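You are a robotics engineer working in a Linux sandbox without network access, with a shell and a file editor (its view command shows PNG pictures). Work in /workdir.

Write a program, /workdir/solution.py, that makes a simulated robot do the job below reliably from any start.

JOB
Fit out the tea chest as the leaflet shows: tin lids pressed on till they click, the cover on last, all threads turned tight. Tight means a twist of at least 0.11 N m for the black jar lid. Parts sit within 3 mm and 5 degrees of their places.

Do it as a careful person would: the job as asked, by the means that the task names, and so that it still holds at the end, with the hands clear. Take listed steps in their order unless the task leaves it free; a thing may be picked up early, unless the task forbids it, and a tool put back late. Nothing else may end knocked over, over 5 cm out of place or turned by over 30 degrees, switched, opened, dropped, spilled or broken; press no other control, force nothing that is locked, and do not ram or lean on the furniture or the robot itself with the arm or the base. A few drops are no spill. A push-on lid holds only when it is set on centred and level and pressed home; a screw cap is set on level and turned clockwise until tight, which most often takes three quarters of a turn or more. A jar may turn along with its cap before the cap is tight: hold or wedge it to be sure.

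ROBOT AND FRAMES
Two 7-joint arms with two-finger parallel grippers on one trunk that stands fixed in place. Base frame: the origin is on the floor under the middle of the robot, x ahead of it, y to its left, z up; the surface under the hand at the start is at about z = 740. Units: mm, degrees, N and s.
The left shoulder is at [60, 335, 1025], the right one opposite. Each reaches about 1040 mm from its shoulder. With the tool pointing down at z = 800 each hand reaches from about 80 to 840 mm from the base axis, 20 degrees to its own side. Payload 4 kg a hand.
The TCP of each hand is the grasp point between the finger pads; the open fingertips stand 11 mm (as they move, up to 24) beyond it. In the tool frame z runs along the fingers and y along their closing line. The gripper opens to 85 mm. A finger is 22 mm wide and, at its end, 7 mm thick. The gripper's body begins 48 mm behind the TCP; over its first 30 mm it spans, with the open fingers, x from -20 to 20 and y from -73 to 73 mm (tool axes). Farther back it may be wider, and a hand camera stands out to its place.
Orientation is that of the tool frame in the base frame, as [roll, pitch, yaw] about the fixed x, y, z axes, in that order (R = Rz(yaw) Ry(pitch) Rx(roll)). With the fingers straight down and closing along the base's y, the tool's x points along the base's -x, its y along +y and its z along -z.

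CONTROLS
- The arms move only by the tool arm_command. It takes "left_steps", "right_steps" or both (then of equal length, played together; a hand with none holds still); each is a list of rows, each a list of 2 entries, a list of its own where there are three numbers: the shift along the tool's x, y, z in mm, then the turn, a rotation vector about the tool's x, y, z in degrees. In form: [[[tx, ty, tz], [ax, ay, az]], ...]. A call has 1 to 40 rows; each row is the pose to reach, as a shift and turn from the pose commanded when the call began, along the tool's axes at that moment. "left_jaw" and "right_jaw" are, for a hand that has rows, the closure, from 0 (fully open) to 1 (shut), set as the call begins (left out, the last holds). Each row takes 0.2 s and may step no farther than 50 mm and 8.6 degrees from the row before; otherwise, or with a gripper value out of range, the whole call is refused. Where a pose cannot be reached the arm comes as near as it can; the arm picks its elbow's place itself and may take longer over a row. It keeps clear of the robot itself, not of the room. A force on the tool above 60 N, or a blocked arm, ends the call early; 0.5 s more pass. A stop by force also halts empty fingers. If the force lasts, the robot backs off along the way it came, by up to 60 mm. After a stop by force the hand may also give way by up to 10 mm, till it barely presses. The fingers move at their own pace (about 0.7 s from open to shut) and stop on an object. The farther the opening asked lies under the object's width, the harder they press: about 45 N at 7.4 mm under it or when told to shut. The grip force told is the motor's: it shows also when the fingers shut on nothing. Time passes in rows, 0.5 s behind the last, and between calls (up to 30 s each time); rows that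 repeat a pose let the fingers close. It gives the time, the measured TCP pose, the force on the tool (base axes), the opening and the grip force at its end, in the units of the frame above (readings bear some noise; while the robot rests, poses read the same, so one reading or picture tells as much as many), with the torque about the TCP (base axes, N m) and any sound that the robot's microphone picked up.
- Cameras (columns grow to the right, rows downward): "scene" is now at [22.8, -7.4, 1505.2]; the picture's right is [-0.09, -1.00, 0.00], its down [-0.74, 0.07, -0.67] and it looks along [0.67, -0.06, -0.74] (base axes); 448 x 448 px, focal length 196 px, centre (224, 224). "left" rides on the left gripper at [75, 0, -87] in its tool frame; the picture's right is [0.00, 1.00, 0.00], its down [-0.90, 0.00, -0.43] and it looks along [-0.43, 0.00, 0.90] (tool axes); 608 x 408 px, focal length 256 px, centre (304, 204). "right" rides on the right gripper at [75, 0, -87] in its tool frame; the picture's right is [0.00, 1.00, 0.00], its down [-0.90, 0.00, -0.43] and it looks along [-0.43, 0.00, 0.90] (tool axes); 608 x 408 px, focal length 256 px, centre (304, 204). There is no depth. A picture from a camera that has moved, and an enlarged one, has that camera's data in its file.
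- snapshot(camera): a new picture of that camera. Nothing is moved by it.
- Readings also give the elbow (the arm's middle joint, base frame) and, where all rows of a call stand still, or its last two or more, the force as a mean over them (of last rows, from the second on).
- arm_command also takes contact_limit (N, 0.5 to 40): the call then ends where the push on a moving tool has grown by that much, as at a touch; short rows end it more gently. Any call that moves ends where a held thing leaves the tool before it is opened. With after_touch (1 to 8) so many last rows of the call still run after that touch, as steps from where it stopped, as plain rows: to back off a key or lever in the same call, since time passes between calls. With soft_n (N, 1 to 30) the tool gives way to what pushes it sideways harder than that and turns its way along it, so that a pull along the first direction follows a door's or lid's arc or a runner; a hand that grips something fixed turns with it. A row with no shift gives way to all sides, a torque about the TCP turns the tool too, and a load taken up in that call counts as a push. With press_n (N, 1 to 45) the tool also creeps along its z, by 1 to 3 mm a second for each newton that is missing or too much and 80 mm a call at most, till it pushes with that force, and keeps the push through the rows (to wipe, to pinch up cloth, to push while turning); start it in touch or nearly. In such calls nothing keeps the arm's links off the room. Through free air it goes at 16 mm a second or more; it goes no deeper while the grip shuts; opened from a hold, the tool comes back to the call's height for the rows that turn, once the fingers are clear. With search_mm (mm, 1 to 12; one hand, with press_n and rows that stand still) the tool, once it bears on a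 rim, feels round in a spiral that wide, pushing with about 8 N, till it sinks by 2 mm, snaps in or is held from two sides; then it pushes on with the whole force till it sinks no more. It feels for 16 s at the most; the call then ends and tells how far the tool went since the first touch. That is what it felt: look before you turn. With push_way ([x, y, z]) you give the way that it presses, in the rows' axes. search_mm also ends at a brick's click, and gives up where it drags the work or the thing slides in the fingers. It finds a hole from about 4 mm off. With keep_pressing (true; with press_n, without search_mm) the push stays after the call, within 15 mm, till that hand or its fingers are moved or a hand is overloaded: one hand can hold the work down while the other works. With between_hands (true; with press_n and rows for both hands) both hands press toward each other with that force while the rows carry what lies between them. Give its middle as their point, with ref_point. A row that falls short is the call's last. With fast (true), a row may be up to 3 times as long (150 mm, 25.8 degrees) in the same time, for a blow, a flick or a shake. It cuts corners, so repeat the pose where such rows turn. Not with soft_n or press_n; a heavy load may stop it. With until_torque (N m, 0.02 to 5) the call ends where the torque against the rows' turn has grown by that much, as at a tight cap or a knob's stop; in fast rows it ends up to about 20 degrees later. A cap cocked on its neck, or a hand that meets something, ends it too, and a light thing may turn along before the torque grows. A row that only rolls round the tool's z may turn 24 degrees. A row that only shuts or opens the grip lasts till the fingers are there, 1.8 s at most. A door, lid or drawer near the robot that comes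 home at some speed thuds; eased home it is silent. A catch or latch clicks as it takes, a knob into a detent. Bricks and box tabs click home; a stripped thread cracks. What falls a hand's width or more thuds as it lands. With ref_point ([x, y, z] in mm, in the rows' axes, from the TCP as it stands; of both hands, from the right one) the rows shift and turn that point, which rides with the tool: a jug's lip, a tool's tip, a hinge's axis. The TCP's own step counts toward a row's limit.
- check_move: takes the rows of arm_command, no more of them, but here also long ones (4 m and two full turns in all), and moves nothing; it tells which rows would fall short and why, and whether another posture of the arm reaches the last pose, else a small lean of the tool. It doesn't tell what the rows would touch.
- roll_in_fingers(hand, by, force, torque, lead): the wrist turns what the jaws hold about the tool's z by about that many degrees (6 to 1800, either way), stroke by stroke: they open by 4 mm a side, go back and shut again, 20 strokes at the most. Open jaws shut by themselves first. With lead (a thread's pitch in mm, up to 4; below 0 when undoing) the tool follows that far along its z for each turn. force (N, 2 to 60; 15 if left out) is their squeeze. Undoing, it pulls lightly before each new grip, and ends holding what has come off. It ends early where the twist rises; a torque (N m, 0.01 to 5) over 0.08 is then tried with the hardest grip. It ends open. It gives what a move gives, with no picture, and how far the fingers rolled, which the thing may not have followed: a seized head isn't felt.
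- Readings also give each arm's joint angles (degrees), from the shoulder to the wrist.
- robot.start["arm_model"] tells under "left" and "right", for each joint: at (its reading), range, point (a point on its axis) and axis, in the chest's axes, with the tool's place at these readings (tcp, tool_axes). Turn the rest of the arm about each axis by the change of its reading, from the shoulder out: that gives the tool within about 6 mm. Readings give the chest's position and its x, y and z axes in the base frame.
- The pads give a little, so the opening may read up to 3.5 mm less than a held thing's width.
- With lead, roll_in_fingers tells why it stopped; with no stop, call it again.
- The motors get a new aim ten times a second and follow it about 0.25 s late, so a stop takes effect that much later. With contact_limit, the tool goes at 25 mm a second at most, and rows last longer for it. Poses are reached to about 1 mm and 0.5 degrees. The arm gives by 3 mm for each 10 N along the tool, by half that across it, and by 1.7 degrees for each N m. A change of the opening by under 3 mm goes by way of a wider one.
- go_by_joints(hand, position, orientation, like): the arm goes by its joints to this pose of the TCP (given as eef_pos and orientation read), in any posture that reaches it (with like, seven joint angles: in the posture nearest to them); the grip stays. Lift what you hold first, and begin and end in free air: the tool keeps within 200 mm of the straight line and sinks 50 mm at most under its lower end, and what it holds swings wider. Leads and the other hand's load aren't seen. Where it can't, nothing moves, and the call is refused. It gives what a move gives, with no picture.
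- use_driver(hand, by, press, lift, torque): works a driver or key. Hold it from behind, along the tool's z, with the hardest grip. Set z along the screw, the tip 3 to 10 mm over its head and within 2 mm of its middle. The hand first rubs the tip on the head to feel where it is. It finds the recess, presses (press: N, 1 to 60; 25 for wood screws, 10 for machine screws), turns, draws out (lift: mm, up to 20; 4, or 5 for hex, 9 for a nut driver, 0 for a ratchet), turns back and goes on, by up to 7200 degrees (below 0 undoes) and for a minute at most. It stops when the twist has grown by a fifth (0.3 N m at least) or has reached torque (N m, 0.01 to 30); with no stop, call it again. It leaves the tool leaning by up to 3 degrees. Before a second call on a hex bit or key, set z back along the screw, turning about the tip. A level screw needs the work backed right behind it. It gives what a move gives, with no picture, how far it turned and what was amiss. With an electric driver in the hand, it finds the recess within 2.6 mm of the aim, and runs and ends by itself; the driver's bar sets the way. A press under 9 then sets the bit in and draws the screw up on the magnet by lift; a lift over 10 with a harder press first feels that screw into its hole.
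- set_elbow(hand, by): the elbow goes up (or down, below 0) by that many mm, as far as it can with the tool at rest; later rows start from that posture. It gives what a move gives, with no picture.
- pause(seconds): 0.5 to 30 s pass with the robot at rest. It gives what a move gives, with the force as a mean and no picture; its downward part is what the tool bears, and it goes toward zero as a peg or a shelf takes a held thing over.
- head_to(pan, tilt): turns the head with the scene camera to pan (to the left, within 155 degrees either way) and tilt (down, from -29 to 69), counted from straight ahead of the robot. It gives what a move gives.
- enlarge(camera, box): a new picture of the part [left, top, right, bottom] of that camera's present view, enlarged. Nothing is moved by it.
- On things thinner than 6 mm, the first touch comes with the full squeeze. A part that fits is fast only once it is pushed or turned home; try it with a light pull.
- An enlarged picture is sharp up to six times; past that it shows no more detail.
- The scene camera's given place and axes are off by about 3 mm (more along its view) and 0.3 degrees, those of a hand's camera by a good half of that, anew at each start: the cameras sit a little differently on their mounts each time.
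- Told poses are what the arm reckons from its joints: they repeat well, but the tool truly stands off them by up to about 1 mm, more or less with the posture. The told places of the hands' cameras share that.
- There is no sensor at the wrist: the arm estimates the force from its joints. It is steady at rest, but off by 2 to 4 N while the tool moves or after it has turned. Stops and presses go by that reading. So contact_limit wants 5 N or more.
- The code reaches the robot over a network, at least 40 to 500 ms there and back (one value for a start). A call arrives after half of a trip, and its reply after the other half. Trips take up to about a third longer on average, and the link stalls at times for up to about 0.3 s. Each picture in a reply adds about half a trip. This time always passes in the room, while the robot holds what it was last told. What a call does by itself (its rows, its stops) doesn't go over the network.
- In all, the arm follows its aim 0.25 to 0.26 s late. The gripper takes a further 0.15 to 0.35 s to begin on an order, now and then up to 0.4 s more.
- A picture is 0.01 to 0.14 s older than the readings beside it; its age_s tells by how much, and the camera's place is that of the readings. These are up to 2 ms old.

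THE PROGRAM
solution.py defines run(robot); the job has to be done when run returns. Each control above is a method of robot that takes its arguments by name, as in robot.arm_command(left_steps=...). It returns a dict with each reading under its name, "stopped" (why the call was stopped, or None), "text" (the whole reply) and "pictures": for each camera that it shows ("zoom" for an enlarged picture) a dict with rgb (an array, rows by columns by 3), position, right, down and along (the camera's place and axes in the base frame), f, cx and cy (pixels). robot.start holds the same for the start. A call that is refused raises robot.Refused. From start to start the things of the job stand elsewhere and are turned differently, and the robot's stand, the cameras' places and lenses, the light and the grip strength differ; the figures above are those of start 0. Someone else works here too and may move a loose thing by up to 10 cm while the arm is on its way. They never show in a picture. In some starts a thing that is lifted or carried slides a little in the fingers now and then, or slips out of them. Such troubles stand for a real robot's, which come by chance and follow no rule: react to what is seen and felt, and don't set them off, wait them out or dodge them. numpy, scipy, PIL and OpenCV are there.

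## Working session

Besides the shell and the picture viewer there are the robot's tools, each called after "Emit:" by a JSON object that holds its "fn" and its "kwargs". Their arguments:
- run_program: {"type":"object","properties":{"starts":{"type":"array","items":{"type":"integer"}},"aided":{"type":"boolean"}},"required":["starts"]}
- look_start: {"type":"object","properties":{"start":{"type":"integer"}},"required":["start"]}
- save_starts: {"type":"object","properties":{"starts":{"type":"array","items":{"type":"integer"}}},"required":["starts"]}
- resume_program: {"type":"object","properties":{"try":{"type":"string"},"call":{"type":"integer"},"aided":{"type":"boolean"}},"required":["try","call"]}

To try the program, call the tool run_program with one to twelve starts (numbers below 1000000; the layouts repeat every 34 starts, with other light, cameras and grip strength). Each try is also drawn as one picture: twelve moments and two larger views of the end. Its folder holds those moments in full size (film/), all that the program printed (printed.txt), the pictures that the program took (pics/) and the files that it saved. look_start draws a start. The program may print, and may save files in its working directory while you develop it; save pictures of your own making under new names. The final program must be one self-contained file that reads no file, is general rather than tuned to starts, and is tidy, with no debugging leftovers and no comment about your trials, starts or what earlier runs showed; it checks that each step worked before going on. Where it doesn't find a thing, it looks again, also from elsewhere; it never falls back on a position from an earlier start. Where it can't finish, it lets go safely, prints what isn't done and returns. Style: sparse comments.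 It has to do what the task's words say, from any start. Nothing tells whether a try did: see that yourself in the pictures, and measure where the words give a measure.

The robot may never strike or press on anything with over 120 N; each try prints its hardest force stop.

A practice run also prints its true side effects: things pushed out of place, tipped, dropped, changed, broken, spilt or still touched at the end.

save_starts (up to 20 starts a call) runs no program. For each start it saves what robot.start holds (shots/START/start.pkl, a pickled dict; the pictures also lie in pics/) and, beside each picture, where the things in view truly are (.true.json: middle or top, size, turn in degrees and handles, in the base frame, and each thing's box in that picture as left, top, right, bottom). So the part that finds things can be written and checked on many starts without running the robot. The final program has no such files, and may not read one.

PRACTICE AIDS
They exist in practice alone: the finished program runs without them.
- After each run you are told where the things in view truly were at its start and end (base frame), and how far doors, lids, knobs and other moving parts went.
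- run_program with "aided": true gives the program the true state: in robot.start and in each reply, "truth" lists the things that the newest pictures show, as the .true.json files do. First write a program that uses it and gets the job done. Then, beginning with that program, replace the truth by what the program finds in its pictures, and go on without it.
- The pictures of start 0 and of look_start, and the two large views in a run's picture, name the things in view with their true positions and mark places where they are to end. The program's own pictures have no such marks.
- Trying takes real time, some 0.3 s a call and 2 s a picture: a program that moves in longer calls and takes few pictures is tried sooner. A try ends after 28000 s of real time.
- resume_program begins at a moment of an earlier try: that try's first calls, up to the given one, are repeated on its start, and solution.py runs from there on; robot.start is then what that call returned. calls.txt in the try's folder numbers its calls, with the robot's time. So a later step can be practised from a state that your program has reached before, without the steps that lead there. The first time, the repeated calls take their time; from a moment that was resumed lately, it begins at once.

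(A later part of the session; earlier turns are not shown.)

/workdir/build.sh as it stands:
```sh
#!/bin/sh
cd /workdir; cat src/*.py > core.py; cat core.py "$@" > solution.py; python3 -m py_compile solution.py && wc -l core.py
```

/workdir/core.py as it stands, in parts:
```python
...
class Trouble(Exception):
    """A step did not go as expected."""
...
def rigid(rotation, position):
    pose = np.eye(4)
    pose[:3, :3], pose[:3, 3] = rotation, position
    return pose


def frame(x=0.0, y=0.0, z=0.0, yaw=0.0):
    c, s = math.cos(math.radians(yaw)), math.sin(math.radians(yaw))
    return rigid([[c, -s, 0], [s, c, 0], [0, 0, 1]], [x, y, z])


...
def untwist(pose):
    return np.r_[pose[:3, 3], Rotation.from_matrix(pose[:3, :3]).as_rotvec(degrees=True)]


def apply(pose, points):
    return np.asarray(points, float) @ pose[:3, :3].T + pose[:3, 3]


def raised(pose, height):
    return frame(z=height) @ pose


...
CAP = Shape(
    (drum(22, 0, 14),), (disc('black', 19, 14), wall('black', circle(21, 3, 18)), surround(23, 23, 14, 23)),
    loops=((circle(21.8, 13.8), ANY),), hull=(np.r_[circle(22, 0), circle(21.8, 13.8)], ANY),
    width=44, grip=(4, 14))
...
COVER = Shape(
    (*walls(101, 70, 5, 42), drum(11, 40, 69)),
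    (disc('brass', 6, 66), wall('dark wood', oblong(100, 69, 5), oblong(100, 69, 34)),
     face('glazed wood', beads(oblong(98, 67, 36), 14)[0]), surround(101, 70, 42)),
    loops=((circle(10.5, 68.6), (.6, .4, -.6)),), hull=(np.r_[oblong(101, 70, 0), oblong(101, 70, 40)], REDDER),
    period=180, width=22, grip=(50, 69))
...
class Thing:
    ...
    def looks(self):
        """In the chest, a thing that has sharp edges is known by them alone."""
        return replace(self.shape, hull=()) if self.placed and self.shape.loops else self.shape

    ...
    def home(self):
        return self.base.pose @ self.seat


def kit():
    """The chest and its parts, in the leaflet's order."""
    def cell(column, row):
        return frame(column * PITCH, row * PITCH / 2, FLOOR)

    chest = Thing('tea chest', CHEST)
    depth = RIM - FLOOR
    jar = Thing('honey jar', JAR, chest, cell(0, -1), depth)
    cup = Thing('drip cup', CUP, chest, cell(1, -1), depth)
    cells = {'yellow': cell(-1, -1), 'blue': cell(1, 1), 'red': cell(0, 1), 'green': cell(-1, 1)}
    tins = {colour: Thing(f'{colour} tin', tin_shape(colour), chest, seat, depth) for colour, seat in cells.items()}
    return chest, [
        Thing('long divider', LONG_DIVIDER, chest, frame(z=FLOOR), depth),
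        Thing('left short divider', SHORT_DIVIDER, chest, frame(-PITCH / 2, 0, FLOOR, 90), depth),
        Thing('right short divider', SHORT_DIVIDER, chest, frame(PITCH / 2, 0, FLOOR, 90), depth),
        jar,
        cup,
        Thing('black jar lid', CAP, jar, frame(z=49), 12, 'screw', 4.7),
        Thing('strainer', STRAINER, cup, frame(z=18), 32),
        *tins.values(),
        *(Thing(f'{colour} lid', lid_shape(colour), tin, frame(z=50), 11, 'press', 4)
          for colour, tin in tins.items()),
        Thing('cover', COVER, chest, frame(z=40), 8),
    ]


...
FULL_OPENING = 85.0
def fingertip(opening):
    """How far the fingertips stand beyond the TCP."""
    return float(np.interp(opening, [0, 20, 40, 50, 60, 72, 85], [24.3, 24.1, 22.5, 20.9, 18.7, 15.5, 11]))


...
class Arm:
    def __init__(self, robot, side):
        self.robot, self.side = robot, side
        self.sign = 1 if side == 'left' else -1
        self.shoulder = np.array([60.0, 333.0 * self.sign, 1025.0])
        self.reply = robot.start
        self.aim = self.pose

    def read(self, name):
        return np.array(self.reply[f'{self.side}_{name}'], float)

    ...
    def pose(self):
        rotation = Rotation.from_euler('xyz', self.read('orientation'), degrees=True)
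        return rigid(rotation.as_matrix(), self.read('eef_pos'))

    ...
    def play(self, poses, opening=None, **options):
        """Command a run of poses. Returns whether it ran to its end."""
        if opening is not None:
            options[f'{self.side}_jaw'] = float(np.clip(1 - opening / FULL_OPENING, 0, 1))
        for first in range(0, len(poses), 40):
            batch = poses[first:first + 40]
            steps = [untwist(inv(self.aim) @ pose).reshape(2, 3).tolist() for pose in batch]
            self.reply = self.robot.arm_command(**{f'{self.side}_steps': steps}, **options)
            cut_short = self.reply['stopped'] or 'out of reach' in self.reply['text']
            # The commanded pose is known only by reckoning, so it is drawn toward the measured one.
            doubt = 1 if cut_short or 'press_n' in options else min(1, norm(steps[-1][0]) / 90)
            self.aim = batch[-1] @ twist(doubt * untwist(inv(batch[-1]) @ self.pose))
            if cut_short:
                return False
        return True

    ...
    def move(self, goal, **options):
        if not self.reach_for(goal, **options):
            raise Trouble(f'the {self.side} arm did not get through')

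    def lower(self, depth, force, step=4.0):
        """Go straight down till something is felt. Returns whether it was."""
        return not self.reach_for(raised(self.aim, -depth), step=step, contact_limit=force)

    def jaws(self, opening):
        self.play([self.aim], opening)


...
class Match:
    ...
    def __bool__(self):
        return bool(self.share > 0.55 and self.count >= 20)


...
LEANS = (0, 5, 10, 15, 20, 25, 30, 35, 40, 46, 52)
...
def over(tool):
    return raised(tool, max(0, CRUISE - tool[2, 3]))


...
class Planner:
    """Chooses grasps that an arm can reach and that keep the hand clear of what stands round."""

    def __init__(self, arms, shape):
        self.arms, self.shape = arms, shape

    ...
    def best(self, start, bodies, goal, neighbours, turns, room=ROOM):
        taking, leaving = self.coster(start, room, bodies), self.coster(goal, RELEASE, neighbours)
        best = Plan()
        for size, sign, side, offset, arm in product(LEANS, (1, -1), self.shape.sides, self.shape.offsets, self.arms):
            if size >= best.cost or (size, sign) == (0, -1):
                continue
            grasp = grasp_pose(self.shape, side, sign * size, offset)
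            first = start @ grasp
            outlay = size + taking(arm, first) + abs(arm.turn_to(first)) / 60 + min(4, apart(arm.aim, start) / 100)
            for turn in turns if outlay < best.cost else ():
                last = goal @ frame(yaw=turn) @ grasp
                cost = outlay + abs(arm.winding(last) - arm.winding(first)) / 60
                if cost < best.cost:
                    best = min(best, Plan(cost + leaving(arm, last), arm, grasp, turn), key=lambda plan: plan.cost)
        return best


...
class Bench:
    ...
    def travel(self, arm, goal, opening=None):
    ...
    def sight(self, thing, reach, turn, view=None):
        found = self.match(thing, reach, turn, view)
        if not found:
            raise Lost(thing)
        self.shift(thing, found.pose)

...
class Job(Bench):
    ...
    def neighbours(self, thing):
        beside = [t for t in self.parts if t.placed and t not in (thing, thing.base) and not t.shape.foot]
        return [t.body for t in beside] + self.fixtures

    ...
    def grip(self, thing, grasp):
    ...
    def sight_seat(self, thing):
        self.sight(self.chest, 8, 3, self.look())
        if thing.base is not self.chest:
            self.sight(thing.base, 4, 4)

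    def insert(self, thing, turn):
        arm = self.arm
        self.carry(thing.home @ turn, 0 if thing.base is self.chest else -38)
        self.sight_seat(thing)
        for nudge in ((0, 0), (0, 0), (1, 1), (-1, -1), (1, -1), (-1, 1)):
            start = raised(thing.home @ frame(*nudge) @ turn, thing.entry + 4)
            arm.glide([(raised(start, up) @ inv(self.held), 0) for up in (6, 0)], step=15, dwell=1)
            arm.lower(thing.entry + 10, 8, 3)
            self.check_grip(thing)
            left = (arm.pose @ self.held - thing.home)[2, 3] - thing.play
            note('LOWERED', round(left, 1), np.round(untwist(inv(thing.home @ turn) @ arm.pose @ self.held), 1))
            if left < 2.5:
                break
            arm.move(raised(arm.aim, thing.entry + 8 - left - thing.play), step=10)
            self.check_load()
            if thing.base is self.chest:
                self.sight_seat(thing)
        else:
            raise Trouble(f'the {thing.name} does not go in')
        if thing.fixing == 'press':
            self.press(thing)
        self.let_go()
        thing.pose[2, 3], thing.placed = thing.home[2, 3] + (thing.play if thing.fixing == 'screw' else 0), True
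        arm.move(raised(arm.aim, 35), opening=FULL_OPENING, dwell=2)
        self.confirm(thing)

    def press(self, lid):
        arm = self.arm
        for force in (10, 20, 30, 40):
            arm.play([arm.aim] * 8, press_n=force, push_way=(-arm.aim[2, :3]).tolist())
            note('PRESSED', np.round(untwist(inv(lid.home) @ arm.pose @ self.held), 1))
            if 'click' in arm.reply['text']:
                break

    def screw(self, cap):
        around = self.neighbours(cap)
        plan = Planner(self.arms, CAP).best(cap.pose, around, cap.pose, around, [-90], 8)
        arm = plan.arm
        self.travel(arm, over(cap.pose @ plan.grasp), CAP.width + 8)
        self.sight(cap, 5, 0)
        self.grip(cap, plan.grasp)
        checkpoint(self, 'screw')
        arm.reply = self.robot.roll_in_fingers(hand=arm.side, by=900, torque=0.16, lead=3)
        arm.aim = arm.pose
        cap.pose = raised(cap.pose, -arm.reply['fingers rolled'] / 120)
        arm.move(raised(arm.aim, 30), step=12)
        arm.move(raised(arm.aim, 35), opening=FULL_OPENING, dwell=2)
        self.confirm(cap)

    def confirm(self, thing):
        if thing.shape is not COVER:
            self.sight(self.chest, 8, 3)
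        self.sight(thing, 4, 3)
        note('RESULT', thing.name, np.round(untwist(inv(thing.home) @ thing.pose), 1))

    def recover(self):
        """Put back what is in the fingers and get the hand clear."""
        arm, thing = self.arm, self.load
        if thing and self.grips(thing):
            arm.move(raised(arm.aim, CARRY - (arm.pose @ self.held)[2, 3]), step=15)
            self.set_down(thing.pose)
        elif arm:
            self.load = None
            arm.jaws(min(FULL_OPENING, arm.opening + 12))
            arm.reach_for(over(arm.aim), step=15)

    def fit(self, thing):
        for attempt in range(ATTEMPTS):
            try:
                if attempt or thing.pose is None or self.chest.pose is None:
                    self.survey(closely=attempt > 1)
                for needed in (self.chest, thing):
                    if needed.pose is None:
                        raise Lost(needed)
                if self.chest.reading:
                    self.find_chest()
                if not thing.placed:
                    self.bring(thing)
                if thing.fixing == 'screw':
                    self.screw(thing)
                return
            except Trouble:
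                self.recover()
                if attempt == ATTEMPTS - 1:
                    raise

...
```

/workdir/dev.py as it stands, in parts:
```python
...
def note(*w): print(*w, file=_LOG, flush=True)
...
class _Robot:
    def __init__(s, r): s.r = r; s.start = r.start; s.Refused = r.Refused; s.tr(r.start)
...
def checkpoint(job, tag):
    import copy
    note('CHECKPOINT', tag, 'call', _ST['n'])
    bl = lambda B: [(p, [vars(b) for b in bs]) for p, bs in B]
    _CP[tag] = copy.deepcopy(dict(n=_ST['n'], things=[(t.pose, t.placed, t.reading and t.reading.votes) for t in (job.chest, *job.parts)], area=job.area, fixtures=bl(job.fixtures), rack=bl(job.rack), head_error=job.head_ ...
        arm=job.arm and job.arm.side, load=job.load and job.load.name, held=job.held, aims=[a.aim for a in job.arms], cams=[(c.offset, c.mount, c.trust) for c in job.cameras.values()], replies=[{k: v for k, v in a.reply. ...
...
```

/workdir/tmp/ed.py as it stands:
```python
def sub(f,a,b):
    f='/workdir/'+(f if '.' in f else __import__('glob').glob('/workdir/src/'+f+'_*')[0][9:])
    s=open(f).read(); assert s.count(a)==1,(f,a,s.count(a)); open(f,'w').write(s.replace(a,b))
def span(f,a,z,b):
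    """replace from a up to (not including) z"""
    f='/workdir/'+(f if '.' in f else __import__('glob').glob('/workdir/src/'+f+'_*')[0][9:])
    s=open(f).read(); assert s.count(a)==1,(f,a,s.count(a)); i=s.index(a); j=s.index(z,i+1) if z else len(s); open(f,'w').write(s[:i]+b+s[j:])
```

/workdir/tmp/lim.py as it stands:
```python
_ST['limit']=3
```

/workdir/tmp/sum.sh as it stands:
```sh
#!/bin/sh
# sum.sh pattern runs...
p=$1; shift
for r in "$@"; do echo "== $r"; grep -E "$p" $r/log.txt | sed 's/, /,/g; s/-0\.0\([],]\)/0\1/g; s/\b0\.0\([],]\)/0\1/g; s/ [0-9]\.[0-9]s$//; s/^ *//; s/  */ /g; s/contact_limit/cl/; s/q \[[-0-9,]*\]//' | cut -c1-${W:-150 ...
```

```bash
cd /workdir && cat > tmp/e.py <<'EOF'
from ed import *
sub('d',"return bool(self.share > 0.55 and self.count >= 20)","return bool(self.count >= 20 and self.share > 0.37 + 1.5 / math.sqrt(self.count))")
sub('c',"""        self.aim = self.pose

    def read""","""        self.aim = self.pose
        self.sounds = ''

    def read""")
sub('c',"""            cut_short = self""","""            self.sounds += str(self.reply.get('heard', ''))
            cut_short = self""")
sub('c',"1 if cut_short or 'press_n' in options else","1 if cut_short else")
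sub('b',"11, 'press', 4)","11, 'press', 1.5)")
sub('b',"frame(z=49), 12, 'screw', 4.7)","frame(z=50.7), 10.3, 'screw', 3)")
sub('h',"""        if thing.fixing == 'press':
            self.press(thing)
""","")
sub('h',"""        self.sight_seat(thing)
        for nudge""","""        self.sight_seat(thing)
        arm.sounds = ''
        for nudge""")
span('h',"    def press(self","    def recover",'''    def press(self, lid):
        """Where a lid has not snapped on yet, press on it with the fingertips."""
        arm = self.arm
        for force in (15, 30, None):
            if arm.sounds.rfind('snap') > arm.sounds.rfind('pop'):
                return
            if not force:
                raise Trouble(f'the {lid.name} does not click')
            tool = rigid(arm.aim[:3, :3], apply(lid.pose, [0, 0, 30])) @ frame(z=-fingertip(20))
            arm.move(raised(tool, 20), opening=20, dwell=3)
            arm.move(tool, step=12)
            arm.lower(30, force, 3)
            arm.move(raised(tool, 50), step=15)

    def screw(self, cap):
        """Turn the cap tight, with the square jar wedged in its cell, and set the jar straight again."""
        around = self.neighbours(cap)
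        plan = Planner(self.arms, CAP, leans=[0]).best(cap.pose, around, cap.pose, around, [-90], 8)
        arm, rolled = plan.arm, 0
        self.travel(arm, over(cap.pose @ plan.grasp), CAP.width + 8)
        self.sight(cap, 5, 0)
        self.grip(cap, plan.grasp)
        checkpoint(self, 'screw')
        for _ in range(3):
            arm.reply = self.robot.roll_in_fingers(hand=arm.side, by=540, torque=0.16, lead=3)
            arm.aim = arm.pose
            rolled += arm.reply['fingers rolled']
            if rolled > 270 and 'torque asked' in str(arm.reply['stopped']):
                break
        else:
            raise Trouble(f'the {cap.name} does not come tight')
        arm.jaws(CAP.width - 10)
        for turn in (4, -7):
            arm.play([arm.aim @ frame(yaw=turn * share) for share in np.linspace(0.2, 1, 5)])
            note('TORQUE', arm.read('torque'))
        arm.jaws(CAP.width + 8)
        cap.pose[2, 3] = cap.home[2, 3]
        arm.move(raised(arm.aim, 30), step=12)
        arm.move(raised(arm.aim, 35), opening=FULL_OPENING, dwell=2)
        self.confirm(cap, 10)

    def confirm(self, thing, turn=3):
        if thing.shape is not COVER:
            self.sight(self.chest, 8, turn)
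        self.sight(thing, 4, 3)
        note('RESULT', thing.name, np.round(untwist(inv(thing.home) @ thing.pose), 1))

''')
sub('h',"""                    self.screw(thing)
""","""                    self.screw(thing)
                if thing.fixing == 'press':
                    self.press(thing)
""")
sub('f',"""    def __init__(self, arms, shape):
        self.arms, self.shape = arms, shape""","""    def __init__(self, arms, shape, leans=LEANS):
        self.arms, self.shape, self.leans = arms, shape, leans""")
sub('f',"product(LEANS, (1, -1), self.shape.sides","product(self.leans, (1, -1), self.shape.sides")
sub('b',"if self.placed and self.shape.loops else","if self.placed and self.shape.loops and self.shape is not COVER else")
EOF
cd tmp && python3 e.py && cd .. && echo "_ST['limit']=4" > tmp/lim.py && ./build.sh dev.py tmp/lim.py
```

```text
1370 core.py
```

Emit:
{"fn": "run_program", "kwargs": {"starts": [1,2,6,7,8,9,10,11,12,13], "aided": true}}

```text
start 1: the program ran to its end; ended at 299 s after 174 calls; force stops 0; side effects: none; picture: runs/015_start1/film.png
truly, at the start (base frame, mm): tea chest middle [571.0, -76.0, 764.0], turned -94.0 degrees; long divider middle [576.0, 155.0, 767.0], turned -84.0 degrees; short divider middle [535.0, 151.0, 767.0], turned -84.0 degrees; short divider middle [493.0, 146.0, 767.0], turned -84.0 degrees; green tea tin middle [652.0, -250.0, 770.0], turned 160.0 degrees; red tea tin middle [714.0, -353.0, 770.0], turned -173.0 degrees; blue tea tin middle [460.0, -467.0, 770.0], turned -86.0 degrees; yellow tea tin middle [729.0, -137.0, 770.0], turned -174.0 degrees; honey jar middle [463.0, -231.0, 770.0], turned 82.0 degrees; drip cup middle [824.0, 270.0, 765.0], turned 135.0 degrees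; strainer basket middle [624.0, 365.0, 762.0], turned -70.0 degrees; chest cover middle [797.0, 77.0, 774.0], turned 161.0 degrees; green tin lid middle [545.0, -527.0, 747.0], turned -49.0 degrees; red tin lid middle [515.0, -347.0, 747.0], turned 148.0 degrees; blue tin lid middle [698.0, -567.0, 747.0], turned 74.0 degrees; yellow tin lid middle [576.0, -671.0, 747.0], turned 51.0 degrees
truly, at the end (base frame, mm): tea chest middle [571.0, -76.0, 764.0], turned -94.0 degrees; long divider middle [571.0, -77.0, 769.0], turned -94.0 degrees; short divider middle [573.0, -46.0, 769.0], turned -4.0 degrees; short divider middle [569.0, -107.0, 769.0], turned -4.0 degrees; green tea tin middle [652.0, -250.0, 770.0], turned 160.0 degrees; red tea tin middle [714.0, -353.0, 770.0], turned -173.0 degrees; blue tea tin middle [460.0, -467.0, 770.0], turned -86.0 degrees; yellow tea tin middle [729.0, -137.0, 770.0], turned -174.0 degrees; honey jar middle [541.0, -74.0, 780.0], turned -94.0 degrees; drip cup middle [824.0, 270.0, 765.0], turned 135.0 degrees; strainer basket middle [624.0, 365.0, 762.0], turned -70.0 degrees; chest cover middle [797.0, 77.0, 774.0], turned 161.0 degrees; green tin lid middle [545.0, -527.0, 747.0], turned -49.0 degrees; red tin lid middle [515.0, -347.0, 747.0], turned 148.0 degrees; blue tin lid middle [698.0, -567.0, 747.0], turned 74.0 degrees; yellow tin lid middle [576.0, -671.0, 747.0], turned 51.0 degrees
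 _ST['troubles'] > _ST.get('limit', 99): raise RuntimeError('too many troubles')
                                               ^^^^^^^^^^^^^^^^^^^^^^^^^^^^^^^^^^^^^^^
RuntimeError: too many troubles

start 2: the program ran to its end; ended at 556 s after 286 calls; force stops 0; side effects: none; picture: runs/015_start2/film.png
truly, at the start (base frame, mm): tea chest middle [717.0, 47.0, 764.0], turned -90.0 degrees; long divider middle [791.0, 282.0, 767.0], turned -118.0 degrees; short divider middle [754.0, 302.0, 767.0], turned -118.0 degrees; short divider middle [717.0, 321.0, 767.0], turned -118.0 degrees; green tea tin middle [852.0, 54.0, 770.0], turned 31.0 degrees; red tea tin middle [535.0, 48.0, 770.0], turned 4.0 degrees; blue tea tin middle [513.0, -65.0, 770.0], turned -44.0 degrees; yellow tea tin middle [649.0, -128.0, 770.0], turned -37.0 degrees; honey jar middle [797.0, -233.0, 770.0], turned 157.0 degrees; drip cup middle [622.0, 429.0, 765.0], turned -118.0 degrees; strainer basket middle [741.0, 522.0, 762.0], turned 73.0 degrees; chest cover middle [953.0, 263.0, 774.0], turned 99.0 degrees; green tin lid middle [625.0, -388.0, 747.0], turned 78.0 degrees; red tin lid middle [484.0, -454.0, 747.0], turned 158.0 degrees; blue tin lid middle [725.0, -110.0, 747.0], turned 1.0 degrees; yellow tin lid middle [522.0, -160.0, 747.0], turned -106.0 degrees
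truly, at the end (base frame, mm): tea chest middle [717.0, 47.0, 764.0], turned -91.0 degrees; long divider middle [718.0, 47.0, 769.0], turned 89.0 degrees; short divider middle [718.0, 79.0, 769.0], turned 179.0 degrees; short divider middle [717.0, 16.0, 769.0], turned 179.0 degrees; green tea tin middle [551.0, -11.0, 770.0], turned -15.0 degrees; red tea tin middle [749.0, 47.0, 780.0], turned -91.0 degrees; blue tea tin middle [748.0, -16.0, 780.0], turned -92.0 degrees; yellow tea tin middle [689.0, 109.0, 780.0], turned -92.0 degrees; honey jar middle [687.0, 47.0, 780.0], turned -92.0 degrees; drip cup middle [684.0, -14.0, 775.0], turned -70.0 degrees; strainer basket middle [685.0, -14.0, 790.0], turned 27.0 degrees; chest cover middle [953.0, 263.0, 774.0], turned 99.0 degrees; green tin lid middle [625.0, -388.0, 747.0], turned 78.0 degrees; red tin lid middle [484.0, -454.0, 747.0], turned 158.0 degrees; blue tin lid middle [725.0, -110.0, 747.0], turned 1.0 degrees; yellow tin lid middle [522.0, -160.0, 747.0], turned -106.0 degrees
 _ST['troubles'] > _ST.get('limit', 99): raise RuntimeError('too many troubles')
                                               ^^^^^^^^^^^^^^^^^^^^^^^^^^^^^^^^^^^^^^^
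RuntimeError: too many troubles

start 6: the program ran to its end; ended at 654 s after 377 calls; force stops 0; side effects: honey jar is still touched; picture: runs/015_start6/film.png
truly, at the start (base frame, mm): tea chest middle [593.0, -12.0, 764.0], turned -15.0 degrees; long divider middle [612.0, 219.0, 767.0], turned -52.0 degrees; short divider middle [578.0, 193.0, 767.0], turned -52.0 degrees; short divider middle [545.0, 167.0, 767.0], turned -52.0 degrees; green tea tin middle [480.0, -354.0, 770.0], turned 135.0 degrees; red tea tin middle [631.0, -214.0, 770.0], turned 127.0 degrees; blue tea tin middle [706.0, -306.0, 770.0], turned 81.0 degrees; yellow tea tin middle [460.0, -155.0, 770.0], turned -19.0 degrees; honey jar middle [689.0, -433.0, 770.0], turned 5.0 degrees; drip cup middle [624.0, 437.0, 765.0], turned 51.0 degrees; strainer basket middle [825.0, 302.0, 762.0], turned 103.0 degrees; chest cover middle [869.0, 123.0, 774.0], turned 59.0 degrees; green tin lid middle [595.0, -521.0, 747.0], turned -100.0 degrees; red tin lid middle [369.0, -364.0, 747.0], turned -61.0 degrees; blue tin lid middle [750.0, -214.0, 747.0], turned 10.0 degrees; yellow tin lid middle [820.0, -536.0, 747.0], turned -5.0 degrees
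truly, at the end (base frame, mm): tea chest middle [593.0, -12.0, 764.0], turned -15.0 degrees; long divider middle [594.0, -12.0, 769.0], turned -15.0 degrees; short divider middle [626.0, 2.0, 796.0], turned 83.0 degrees; short divider middle [563.0, -4.0, 769.0], turned -105.0 degrees; green tea tin middle [480.0, -354.0, 770.0], turned 135.0 degrees; red tea tin middle [631.0, -214.0, 770.0], turned 127.0 degrees; blue tea tin middle [706.0, -306.0, 770.0], turned 81.0 degrees; yellow tea tin middle [460.0, -155.0, 770.0], turned -19.0 degrees; honey jar middle [584.0, -41.0, 826.0], turned -15.0 degrees; drip cup middle [624.0, 437.0, 765.0], turned 51.0 degrees; strainer basket middle [825.0, 302.0, 762.0], turned 103.0 degrees; chest cover middle [869.0, 123.0, 774.0], turned 59.0 degrees; red tin lid middle [369.0, -364.0, 747.0], turned -61.0 degrees; blue tin lid middle [750.0, -214.0, 747.0], turned 10.0 degrees; black jar lid middle [749.0, -95.0, 747.0], turned 178.0 degrees; slotted holder middle [579.0, 193.0, 748.0], turned -52.0 degrees
 _ST['troubles'] > _ST.get('limit', 99): raise RuntimeError('too many troubles')
                                               ^^^^^^^^^^^^^^^^^^^^^^^^^^^^^^^^^^^^^^^
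RuntimeError: too many troubles

start 7: the program ran to its end; ended at 659 s after 352 calls; force stops 0; side effects: none; picture: runs/015_start7/film.png
truly, at the start (base frame, mm): tea chest middle [652.0, -54.0, 764.0], turned 179.0 degrees; long divider middle [616.0, 301.0, 767.0], turned -76.0 degrees; short divider middle [575.0, 291.0, 767.0], turned -76.0 degrees; short divider middle [534.0, 280.0, 767.0], turned -76.0 degrees; green tea tin middle [558.0, -213.0, 770.0], turned 83.0 degrees; red tea tin middle [504.0, -349.0, 770.0], turned -162.0 degrees; blue tea tin middle [662.0, -419.0, 770.0], turned 140.0 degrees; yellow tea tin middle [690.0, -206.0, 770.0], turned -179.0 degrees; honey jar middle [630.0, -299.0, 770.0], turned 37.0 degrees; drip cup middle [487.0, 149.0, 765.0], turned 15.0 degrees; strainer basket middle [732.0, 377.0, 762.0], turned 42.0 degrees; chest cover middle [796.0, 224.0, 774.0], turned 17.0 degrees; green tin lid middle [502.0, 21.0, 747.0], turned 98.0 degrees; red tin lid middle [582.0, -403.0, 747.0], turned 89.0 degrees; blue tin lid middle [468.0, -263.0, 747.0], turned 49.0 degrees; yellow tin lid middle [472.0, -522.0, 747.0], turned 52.0 degrees
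truly, at the end (base frame, mm): tea chest middle [652.0, -54.0, 764.0], turned 178.0 degrees; long divider middle [652.0, -54.0, 769.0], turned 178.0 degrees; short divider middle [683.0, -56.0, 769.0], turned -92.0 degrees; short divider middle [620.0, -54.0, 769.0], turned -92.0 degrees; red tea tin middle [652.0, -83.0, 780.0], turned 179.0 degrees; blue tea tin middle [590.0, -81.0, 780.0], turned 180.0 degrees; yellow tea tin middle [715.0, -25.0, 780.0], turned 178.0 degrees; honey jar middle [652.0, -23.0, 780.0], turned 178.0 degrees; drip cup middle [592.0, -20.0, 775.0], turned -77.0 degrees; strainer basket middle [592.0, -20.0, 790.0], turned 55.0 degrees; chest cover middle [652.0, -55.0, 814.0], turned -2.0 degrees; green tin lid middle [714.0, -86.0, 808.0], turned 142.0 degrees; red tin lid middle [652.0, -83.0, 808.0], turned 88.0 degrees; blue tin lid middle [590.0, -81.0, 808.0], turned 48.0 degrees; yellow tin lid middle [715.0, -25.0, 808.0], turned 34.0 degrees; black jar lid middle [652.0, -23.0, 808.0], turned -99.0 degrees

start 8: the program ran to its end; ended at 636 s after 355 calls; force stops 0; side effects: none; picture: runs/015_start8/film.png
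truly, at the start (base frame, mm): tea chest middle [652.0, 88.0, 764.0], turned 91.0 degrees; long divider middle [719.0, 333.0, 767.0], turned -96.0 degrees; short divider middle [677.0, 337.0, 767.0], turned -96.0 degrees; short divider middle [635.0, 342.0, 767.0], turned -96.0 degrees; green tea tin middle [775.0, -318.0, 770.0], turned -83.0 degrees; red tea tin middle [428.0, -254.0, 770.0], turned -26.0 degrees; blue tea tin middle [784.0, -37.0, 770.0], turned 142.0 degrees; yellow tea tin middle [481.0, 33.0, 770.0], turned 160.0 degrees; honey jar middle [708.0, -120.0, 770.0], turned -92.0 degrees; drip cup middle [460.0, 267.0, 765.0], turned -86.0 degrees; strainer basket middle [652.0, 468.0, 762.0], turned 71.0 degrees; chest cover middle [887.0, 199.0, 774.0], turned 170.0 degrees; green tin lid middle [555.0, -278.0, 747.0], turned -71.0 degrees; red tin lid middle [436.0, -85.0, 747.0], turned 134.0 degrees; blue tin lid middle [678.0, -497.0, 747.0], turned -117.0 degrees; yellow tin lid middle [572.0, -421.0, 747.0], turned -71.0 degrees
truly, at the end (base frame, mm): tea chest middle [652.0, 88.0, 764.0], turned 91.0 degrees; long divider middle [652.0, 89.0, 769.0], turned -89.0 degrees; short divider middle [653.0, 57.0, 769.0], turned 1.0 degrees; short divider middle [651.0, 120.0, 769.0], turned -179.0 degrees; green tea tin middle [623.0, 24.0, 780.0], turned 92.0 degrees; red tea tin middle [621.0, 86.0, 780.0], turned 91.0 degrees; blue tea tin middle [622.0, 150.0, 780.0], turned 92.0 degrees; yellow tea tin middle [686.0, 27.0, 780.0], turned 90.0 degrees; honey jar middle [681.0, 90.0, 780.0], turned 91.0 degrees; drip cup middle [682.0, 151.0, 775.0], turned -84.0 degrees; strainer basket middle [682.0, 151.0, 790.0], turned 27.0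 degrees; chest cover middle [887.0, 199.0, 774.0], turned 170.0 degrees; green tin lid middle [555.0, -278.0, 747.0], turned -71.0 degrees; red tin lid middle [621.0, 86.0, 808.0], turned 120.0 degrees; blue tin lid middle [622.0, 150.0, 808.0], turned -116.0 degrees; yellow tin lid middle [686.0, 27.0, 808.0], turned -69.0 degrees
   ~~~~~~~~~~^^^^^^^
  File "solution.py", line 1280, in press
    if arm.sounds.rfind('snap') > arm.sounds.rfind('pop'):
       ^^^^^^^^^^
AttributeError: 'NoneType' object has no attribute 'sounds'

start 9: the program ran to its end; ended at 695 s after 391 calls; force stops 0; side effects: none; picture: runs/015_start9/film.png
truly, at the start (base frame, mm): tea chest middle [658.0, 16.0, 764.0], turned -88.0 degrees; long divider middle [644.0, 253.0, 767.0], turned -73.0 degrees; short divider middle [604.0, 241.0, 767.0], turned -73.0 degrees; short divider middle [564.0, 229.0, 767.0], turned -73.0 degrees; green tea tin middle [776.0, -212.0, 770.0], turned -90.0 degrees; red tea tin middle [786.0, -340.0, 770.0], turned 10.0 degrees; blue tea tin middle [514.0, -354.0, 770.0], turned -147.0 degrees; yellow tea tin middle [541.0, -100.0, 770.0], turned -3.0 degrees; honey jar middle [806.0, 16.0, 770.0], turned -152.0 degrees; drip cup middle [579.0, 450.0, 765.0], turned 3.0 degrees; strainer basket middle [871.0, 364.0, 762.0], turned -167.0 degrees; chest cover middle [931.0, 150.0, 774.0], turned -87.0 degrees; green tin lid middle [649.0, -337.0, 747.0], turned -150.0 degrees; red tin lid middle [608.0, -458.0, 747.0], turned -164.0 degrees; blue tin lid middle [487.0, -223.0, 747.0], turned 179.0 degrees; yellow tin lid middle [711.0, -458.0, 747.0], turned 70.0 degrees
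truly, at the end (base frame, mm): tea chest middle [657.0, 16.0, 764.0], turned -88.0 degrees; long divider middle [657.0, 16.0, 769.0], turned -88.0 degrees; short divider middle [658.0, -16.0, 769.0], turned 2.0 degrees; short divider middle [656.0, 47.0, 769.0], turned 2.0 degrees; green tea tin middle [688.0, 81.0, 780.0], turned -88.0 degrees; red tea tin middle [689.0, 17.0, 780.0], turned -88.0 degrees; blue tea tin middle [691.0, -44.0, 780.0], turned -88.0 degrees; yellow tea tin middle [625.0, 77.0, 780.0], turned -87.0 degrees; honey jar middle [626.0, 15.0, 780.0], turned -89.0 degrees; drip cup middle [629.0, -46.0, 775.0], turned -11.0 degrees; strainer basket middle [628.0, -46.0, 790.0], turned 104.0 degrees; chest cover middle [658.0, 15.0, 814.0], turned -88.0 degrees; green tin lid middle [688.0, 81.0, 808.0], turned -146.0 degrees; red tin lid middle [689.0, 17.0, 808.0], turned -162.0 degrees; blue tin lid middle [691.0, -44.0, 808.0], turned 167.0 degrees; yellow tin lid middle [625.0, 77.0, 808.0], turned 87.0 degrees

start 10: the program ran to its end; ended at 767 s after 385 calls; force stops 0; side effects: none; picture: runs/015_start10/film.png
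truly, at the start (base frame, mm): tea chest middle [626.0, 31.0, 764.0], turned -96.0 degrees; long divider middle [643.0, 288.0, 767.0], turned -112.0 degrees; short divider middle [604.0, 304.0, 767.0], turned -112.0 degrees; short divider middle [565.0, 319.0, 767.0], turned -112.0 degrees; green tea tin middle [591.0, -336.0, 770.0], turned 72.0 degrees; red tea tin middle [477.0, 127.0, 770.0], turned 123.0 degrees; blue tea tin middle [452.0, -18.0, 770.0], turned -164.0 degrees; yellow tea tin middle [552.0, -177.0, 770.0], turned 76.0 degrees; honey jar middle [749.0, -38.0, 770.0], turned -90.0 degrees; drip cup middle [743.0, 448.0, 765.0], turned 86.0 degrees; strainer basket middle [466.0, 248.0, 762.0], turned 80.0 degrees; chest cover middle [858.0, 210.0, 774.0], turned -148.0 degrees; green tin lid middle [421.0, -199.0, 747.0], turned -29.0 degrees; red tin lid middle [699.0, -435.0, 747.0], turned -10.0 degrees; blue tin lid middle [712.0, -130.0, 747.0], turned 71.0 degrees; yellow tin lid middle [549.0, -496.0, 747.0], turned -38.0 degrees
truly, at the end (base frame, mm): tea chest middle [625.0, 31.0, 764.0], turned -97.0 degrees; long divider middle [626.0, 31.0, 769.0], turned -97.0 degrees; short divider middle [630.0, 62.0, 769.0], turned -7.0 degrees; short divider middle [622.0, 0.0, 769.0], turned 174.0 degrees; green tea tin middle [665.0, 90.0, 780.0], turned -97.0 degrees; blue tea tin middle [650.0, -33.0, 780.0], turned -94.0 degrees; yellow tea tin middle [604.0, 97.0, 780.0], turned -103.0 degrees; honey jar middle [595.0, 35.0, 780.0], turned -97.0 degrees; drip cup middle [588.0, -27.0, 775.0], turned 140.0 degrees; strainer basket middle [589.0, -28.0, 790.0], turned 74.0 degrees; chest cover middle [625.0, 32.0, 814.0], turned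 -97.0 degrees; green tin lid middle [665.0, 90.0, 808.0], turned -35.0 degrees; red tin lid middle [658.0, 29.0, 808.0], turned -17.0 degrees; blue tin lid middle [650.0, -33.0, 808.0], turned 20.0 degrees; yellow tin lid middle [604.0, 97.0, 808.0], turned -44.0 degrees; black jar lid middle [595.0, 35.0, 808.0], turned -169.0 degrees

start 11: the program ran to its end; ended at 657 s after 361 calls; force stops 0; side effects: none; picture: runs/015_start11/film.png
truly, at the start (base frame, mm): tea chest middle [651.0, 6.0, 764.0], turned 18.0 degrees; long divider middle [579.0, 208.0, 767.0], turned -110.0 degrees; short divider middle [540.0, 222.0, 767.0], turned -110.0 degrees; short divider middle [500.0, 237.0, 767.0], turned -110.0 degrees; green tea tin middle [485.0, -38.0, 770.0], turned 78.0 degrees; red tea tin middle [586.0, -314.0, 770.0], turned -172.0 degrees; blue tea tin middle [430.0, -562.0, 770.0], turned -14.0 degrees; yellow tea tin middle [674.0, -154.0, 770.0], turned 98.0 degrees; honey jar middle [537.0, -207.0, 770.0], turned 85.0 degrees; drip cup middle [454.0, 357.0, 765.0], turned -66.0 degrees; strainer basket middle [749.0, 437.0, 762.0], turned -7.0 degrees; chest cover middle [820.0, 242.0, 774.0], turned -36.0 degrees; green tin lid middle [496.0, -443.0, 747.0], turned 101.0 degrees; red tin lid middle [385.0, -356.0, 747.0], turned 60.0 degrees; blue tin lid middle [739.0, -374.0, 747.0], turned 145.0 degrees; yellow tin lid middle [639.0, -433.0, 747.0], turned 2.0 degrees
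truly, at the end (base frame, mm): tea chest middle [651.0, 6.0, 764.0], turned 18.0 degrees; long divider middle [651.0, 7.0, 769.0], turned -162.0 degrees; short divider middle [622.0, -4.0, 769.0], turned -71.0 degrees; short divider middle [680.0, 16.0, 769.0], turned -72.0 degrees; green tea tin middle [583.0, 18.0, 780.0], turned 17.0 degrees; red tea tin middle [641.0, 38.0, 780.0], turned 22.0 degrees; yellow tea tin middle [604.0, -44.0, 780.0], turned 22.0 degrees; honey jar middle [660.0, -23.0, 780.0], turned 18.0 degrees; drip cup middle [718.0, -4.0, 775.0], turned -153.0 degrees; strainer basket middle [719.0, -4.0, 790.0], turned -63.0 degrees; chest cover middle [650.0, 6.0, 814.0], turned 19.0 degrees; green tin lid middle [583.0, 18.0, 808.0], turned 105.0 degrees; red tin lid middle [641.0, 38.0, 808.0], turned 63.0 degrees; blue tin lid middle [699.0, 57.0, 808.0], turned -151.0 degrees; yellow tin lid middle [604.0, -44.0, 808.0], turned 6.0 degrees; black jar lid middle [660.0, -23.0, 808.0], turned -88.0 degrees

start 12: the program ran to its end; ended at 675 s after 408 calls; force stops 0; side effects: none; picture: runs/015_start12/film.png
truly, at the start (base frame, mm): tea chest middle [561.0, 5.0, 764.0], turned -3.0 degrees; long divider middle [724.0, 184.0, 767.0], turned -114.0 degrees; short divider middle [686.0, 201.0, 767.0], turned -114.0 degrees; short divider middle [648.0, 218.0, 767.0], turned -114.0 degrees; green tea tin middle [668.0, -259.0, 770.0], turned -61.0 degrees; red tea tin middle [512.0, -137.0, 770.0], turned -1.0 degrees; blue tea tin middle [622.0, -406.0, 770.0], turned 121.0 degrees; yellow tea tin middle [738.0, -50.0, 770.0], turned -137.0 degrees; honey jar middle [701.0, -171.0, 770.0], turned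 -144.0 degrees; drip cup middle [556.0, 295.0, 765.0], turned 63.0 degrees; strainer basket middle [555.0, 149.0, 762.0], turned -31.0 degrees; chest cover middle [871.0, 249.0, 774.0], turned -84.0 degrees; green tin lid middle [529.0, -227.0, 747.0], turned 82.0 degrees; red tin lid middle [488.0, -458.0, 747.0], turned -168.0 degrees; blue tin lid middle [759.0, -523.0, 747.0], turned -47.0 degrees; yellow tin lid middle [604.0, -545.0, 747.0], turned 154.0 degrees
truly, at the end (base frame, mm): tea chest middle [561.0, 5.0, 764.0], turned -3.0 degrees; long divider middle [561.0, 5.0, 769.0], turned -3.0 degrees; short divider middle [531.0, 7.0, 769.0], turned -93.0 degrees; short divider middle [593.0, 3.0, 769.0], turned -93.0 degrees; green tea tin middle [502.0, 38.0, 780.0], turned -4.0 degrees; red tea tin middle [564.0, 34.0, 780.0], turned -4.0 degrees; blue tea tin middle [627.0, 30.0, 780.0], turned -5.0 degrees; yellow tea tin middle [500.0, -23.0, 780.0], turned -8.0 degrees; honey jar middle [560.0, -25.0, 780.0], turned -4.0 degrees; drip cup middle [621.0, -29.0, 775.0], turned -31.0 degrees; strainer basket middle [622.0, -29.0, 790.0], turned -94.0 degrees; chest cover middle [562.0, 4.0, 814.0], turned -3.0 degrees; green tin lid middle [502.0, 38.0, 808.0], turned 78.0 degrees; red tin lid middle [564.0, 34.0, 808.0], turned -172.0 degrees; blue tin lid middle [627.0, 30.0, 808.0], turned -61.0 degrees; yellow tin lid middle [500.0, -23.0, 808.0], turned 131.0 degrees

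start 13: the program ran to its end; ended at 681 s after 354 calls; force stops 0; side effects: none; picture: runs/015_start13/film.png
truly, at the start (base frame, mm): tea chest middle [498.0, 64.0, 764.0], turned 45.0 degrees; long divider middle [622.0, 331.0, 767.0], turned -98.0 degrees; short divider middle [581.0, 337.0, 767.0], turned -98.0 degrees; short divider middle [539.0, 343.0, 767.0], turned -98.0 degrees; green tea tin middle [650.0, -131.0, 770.0], turned 14.0 degrees; red tea tin middle [572.0, -128.0, 770.0], turned 167.0 degrees; blue tea tin middle [695.0, -409.0, 770.0], turned 5.0 degrees; yellow tea tin middle [749.0, 56.0, 770.0], turned 77.0 degrees; honey jar middle [729.0, -109.0, 770.0], turned -76.0 degrees; drip cup middle [396.0, 318.0, 765.0], turned -171.0 degrees; strainer basket middle [506.0, 501.0, 762.0], turned 146.0 degrees; chest cover middle [814.0, 297.0, 774.0], turned 127.0 degrees; green tin lid middle [587.0, -452.0, 747.0], turned 0.0 degrees; red tin lid middle [676.0, -230.0, 747.0], turned 164.0 degrees; blue tin lid middle [468.0, -412.0, 747.0], turned 119.0 degrees; yellow tin lid middle [512.0, -305.0, 747.0], turned -169.0 degrees
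truly, at the end (base frame, mm): tea chest middle [498.0, 64.0, 764.0], turned 45.0 degrees; long divider middle [498.0, 64.0, 769.0], turned -135.0 degrees; short divider middle [476.0, 42.0, 769.0], turned -46.0 degrees; short divider middle [520.0, 86.0, 769.0], turned -45.0 degrees; green tea tin middle [434.0, 41.0, 780.0], turned 43.0 degrees; red tea tin middle [477.0, 86.0, 780.0], turned 45.0 degrees; blue tea tin middle [522.0, 128.0, 780.0], turned 46.0 degrees; honey jar middle [520.0, 43.0, 780.0], turned 44.0 degrees; drip cup middle [564.0, 86.0, 775.0], turned -156.0 degrees; strainer basket middle [564.0, 86.0, 790.0], turned 116.0 degrees; chest cover middle [498.0, 63.0, 814.0], turned 45.0 degrees; green tin lid middle [434.0, 41.0, 808.0], turned 0.0 degrees; red tin lid middle [477.0, 86.0, 808.0], turned 164.0 degrees; blue tin lid middle [522.0, 128.0, 808.0], turned 119.0 degrees; yellow tin lid middle [478.0, -2.0, 808.0], turned -169.0 degrees; black jar lid middle [520.0, 43.0, 808.0], turned -143.0 degrees
```

```bash
cd /workdir; W=190 tmp/sum.sh 'TROUBLE|[^D] d .*BAD|SLID|DETOUR|REFUSED|left the|Error|thud' runs/015_*
```

```text
== runs/015_start1
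SLID [ 0.5 -0. 0.3 0. 2.2 -0.1]
TROUBLE the left arm did not get through
TROUBLE the left arm did not get through
TROUBLE the left arm did not get through
TROUBLE the left arm did not get through
TROUBLE the left arm did not get through
if _ST['troubles'] > _ST.get('limit',99): raise RuntimeError('too many troubles')
RuntimeError: too many troubles
== runs/015_start10
SLID [ 0.3 -0.1 -2.4 -0. 16.6 -0.1]
TROUBLE the left arm did not get through
SLID [ 0.9 0. -1.8 -0. 1.7 0. ]
SLID [ 0.2 -0. 0.5 -0. 2.5 -0.1]
SLID [ 1. -0. -2.1 0. 0.1 -0. ]
SLID [ 0.6 0. -1.8 -0. -0.3 0. ]
SLID [-0.1 -0.1 -1.5 -0.1 -0.1 -0. ]
SLID [ 0.9 -0. -1.8 -0. -0.4 -0. ]
SLID [ 1.1 0. -2.2 0. -0.7 0. ]
SLID [ 0.7 -0. -1.8 -0. -0.1 -0. ]
== runs/015_start11
SLID [ 0.9 -0.2 -2.8 -0. -0.6 -0. ]
SLID [ 0.8 -0. -1.6 -0.1 0.2 0. ]
SLID [ 1. 0. -1.6 0. 0.1 0. ]
SLID [ 1.1 -0. -2.1 -0. -0.2 -0. ]
SLID [ 0.5 0. -2.8 0. 0.5 -0. ]
SLID [ 0.9 0. -1.8 -0. -0.1 0. ]
SLID [ 1.1 -0. -2.4 -0. -0.1 0. ]
== runs/015_start12
SLID [ 2.6 -0. -2.7 0. 0.9 -0. ]
#241 t431.0 r 8 [668.6,-259.8,880.3] F [-1.6,0,0.2] w 39.9 0.0  stopped in row 8 (right hand): the held thing left the tool; the commanded pose is now the measured one
TROUBLE the right arm did not get through
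#282 t488.9 r 20 [564.8,-372.9,850.6] F [-0.1,1.2,-1.8] w 41.0 0.1  stopped in row 9 (right hand): the held thing left the tool; the commanded pose is now the measured one
TROUBLE the right arm did not get through
fit120 p139 blue lid d [4.45,3.54,-0.31,0,0,0] at [763.8,-521.0,739.7] 0.0 share 0.00 n 84 BAD
TROUBLE the blue lid was not found
SLID [ 0.8 0.1 -1.7 0. -3.7 -0. ]
SLID [-0.1 -0.2 0.3 -0.1 -0.5 -2.7]
== runs/015_start13
SLID [ 0.9 -0. -1.8 -0. 0. -0. ]
SLID [ 0.9 0. -1.6 -0. -0.5 -0. ]
== runs/015_start2
SLID [-3.7 -0.4 -3.5 -0. 11.2 0.4]
SLID [ 1.3 0.4 -9.3 0. -5.2 -0.4]
SLID [ 2.2 0.1 -1.3 0. -11.6 0.2]
DETOUR green tin inf 33.1 [494. 48.]
#252 t505.1 l 15 [483.3,46.0,891.9] F [-1.1,-0.4,-0.8] w 40.3 0.1  stopped in row 15 (left hand): the held thing left the tool; the commanded pose is now the measured one
TROUBLE the left arm did not get through
TROUBLE the green tin was not found
TROUBLE the left arm did not get through
TROUBLE the left arm did not get through
TROUBLE the left arm did not get through
if _ST['troubles'] > _ST.get('limit',99): raise RuntimeError('too many troubles')
RuntimeError: too many troubles
== runs/015_start6
SLID [-2.6 0. 0.3 -0. 5.2 0.1]
SLID [ 2.4 -0. 1.6 -0. -6.3 -0. ]
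TROUBLE the honey jar does not go in
TROUBLE the honey jar does not go in
SLID [ 0.8 -0. -1.5 -0. 0. 0.1]
TROUBLE the honey jar does not go in
TROUBLE the honey jar does not go in
TROUBLE the honey jar does not go in
if _ST['troubles'] > _ST.get('limit',99): raise RuntimeError('too many troubles')
RuntimeError: too many troubles
== runs/015_start7
SLID [ 0.5 0. 0.9 -0. 2.1 -0.1]
SLID [ 0.5 -0.1 -0.5 -0. 2.7 -0. ]
SLID [ 2.1 -0.1 -2.1 -0. -2.7 -0. ]
== runs/015_start8
SLID [ 0.3 0.1 1.6 -0. -1. 0.1]
SLID [-0.3 -0. -1.2 0. 2.2 0. ]
DETOUR honey jar inf 8.6 [ 338. -168.]
SLID [ 0.9 -0. -2. -0. 0.2 -0. ]
fit110 p115 yellow lid d [3.83,-3.33,0.31,0,0,0] at [577.5,-423.8,740.3] 0.0 share 0.05 n 84 BAD
TROUBLE the yellow lid was not found
SLID [ 0.5 -0. -1.5 -0. -0. -0. ]
SLID [ 0.5 0. -1.7 -0. 0.1 0. ]
fit137 p149 red lid d [1.2,-1.21,0.5,0,0,0] at [621.4,84.6,800.5] -13.9 share 0.52 n 84 BAD
TROUBLE the red lid was not found
AttributeError: 'NoneType' object has no attribute 'sounds'
== runs/015_start9
SLID [-1.5 0.1 0.8 -0. 0.6 -0. ]
SLID [-1.4 0.1 0.4 -0. 1. 0. ]
SLID [ 0. -0. -1.6 -0. 0.3 -0.2]
SLID [ 1. 0. -2.1 -0. 0.2 -0. ]
DETOUR red tin 48.9 14.2 [ 500. -102.]
fit91 p92 red tin d [-0.38,-5.24,0.77,0,0,0] at [786.7,-345.3,740.8] 10.5 share 0.06 n 186 BAD
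TROUBLE the red tin was not found
DETOUR red tin 62.5 14.2 [ 500. -102.]
SLID [ 0.3 0. -1.6 -0. 0. 0. ]
SLID [ 0.9 -0. -2.5 -0. -0.2 -0. ]
SLID [ 1.1 0. -2.2 -0. -0.4 0. ]
SLID [ 0.9 -0. -2.3 -0. -0.2 -0. ]
SLID [ 0.7 0. -2.3 -0. 0.5 -0. ]
SLID [ 0.9 -0. 1.6 0.1 0.5 -0. ]
```

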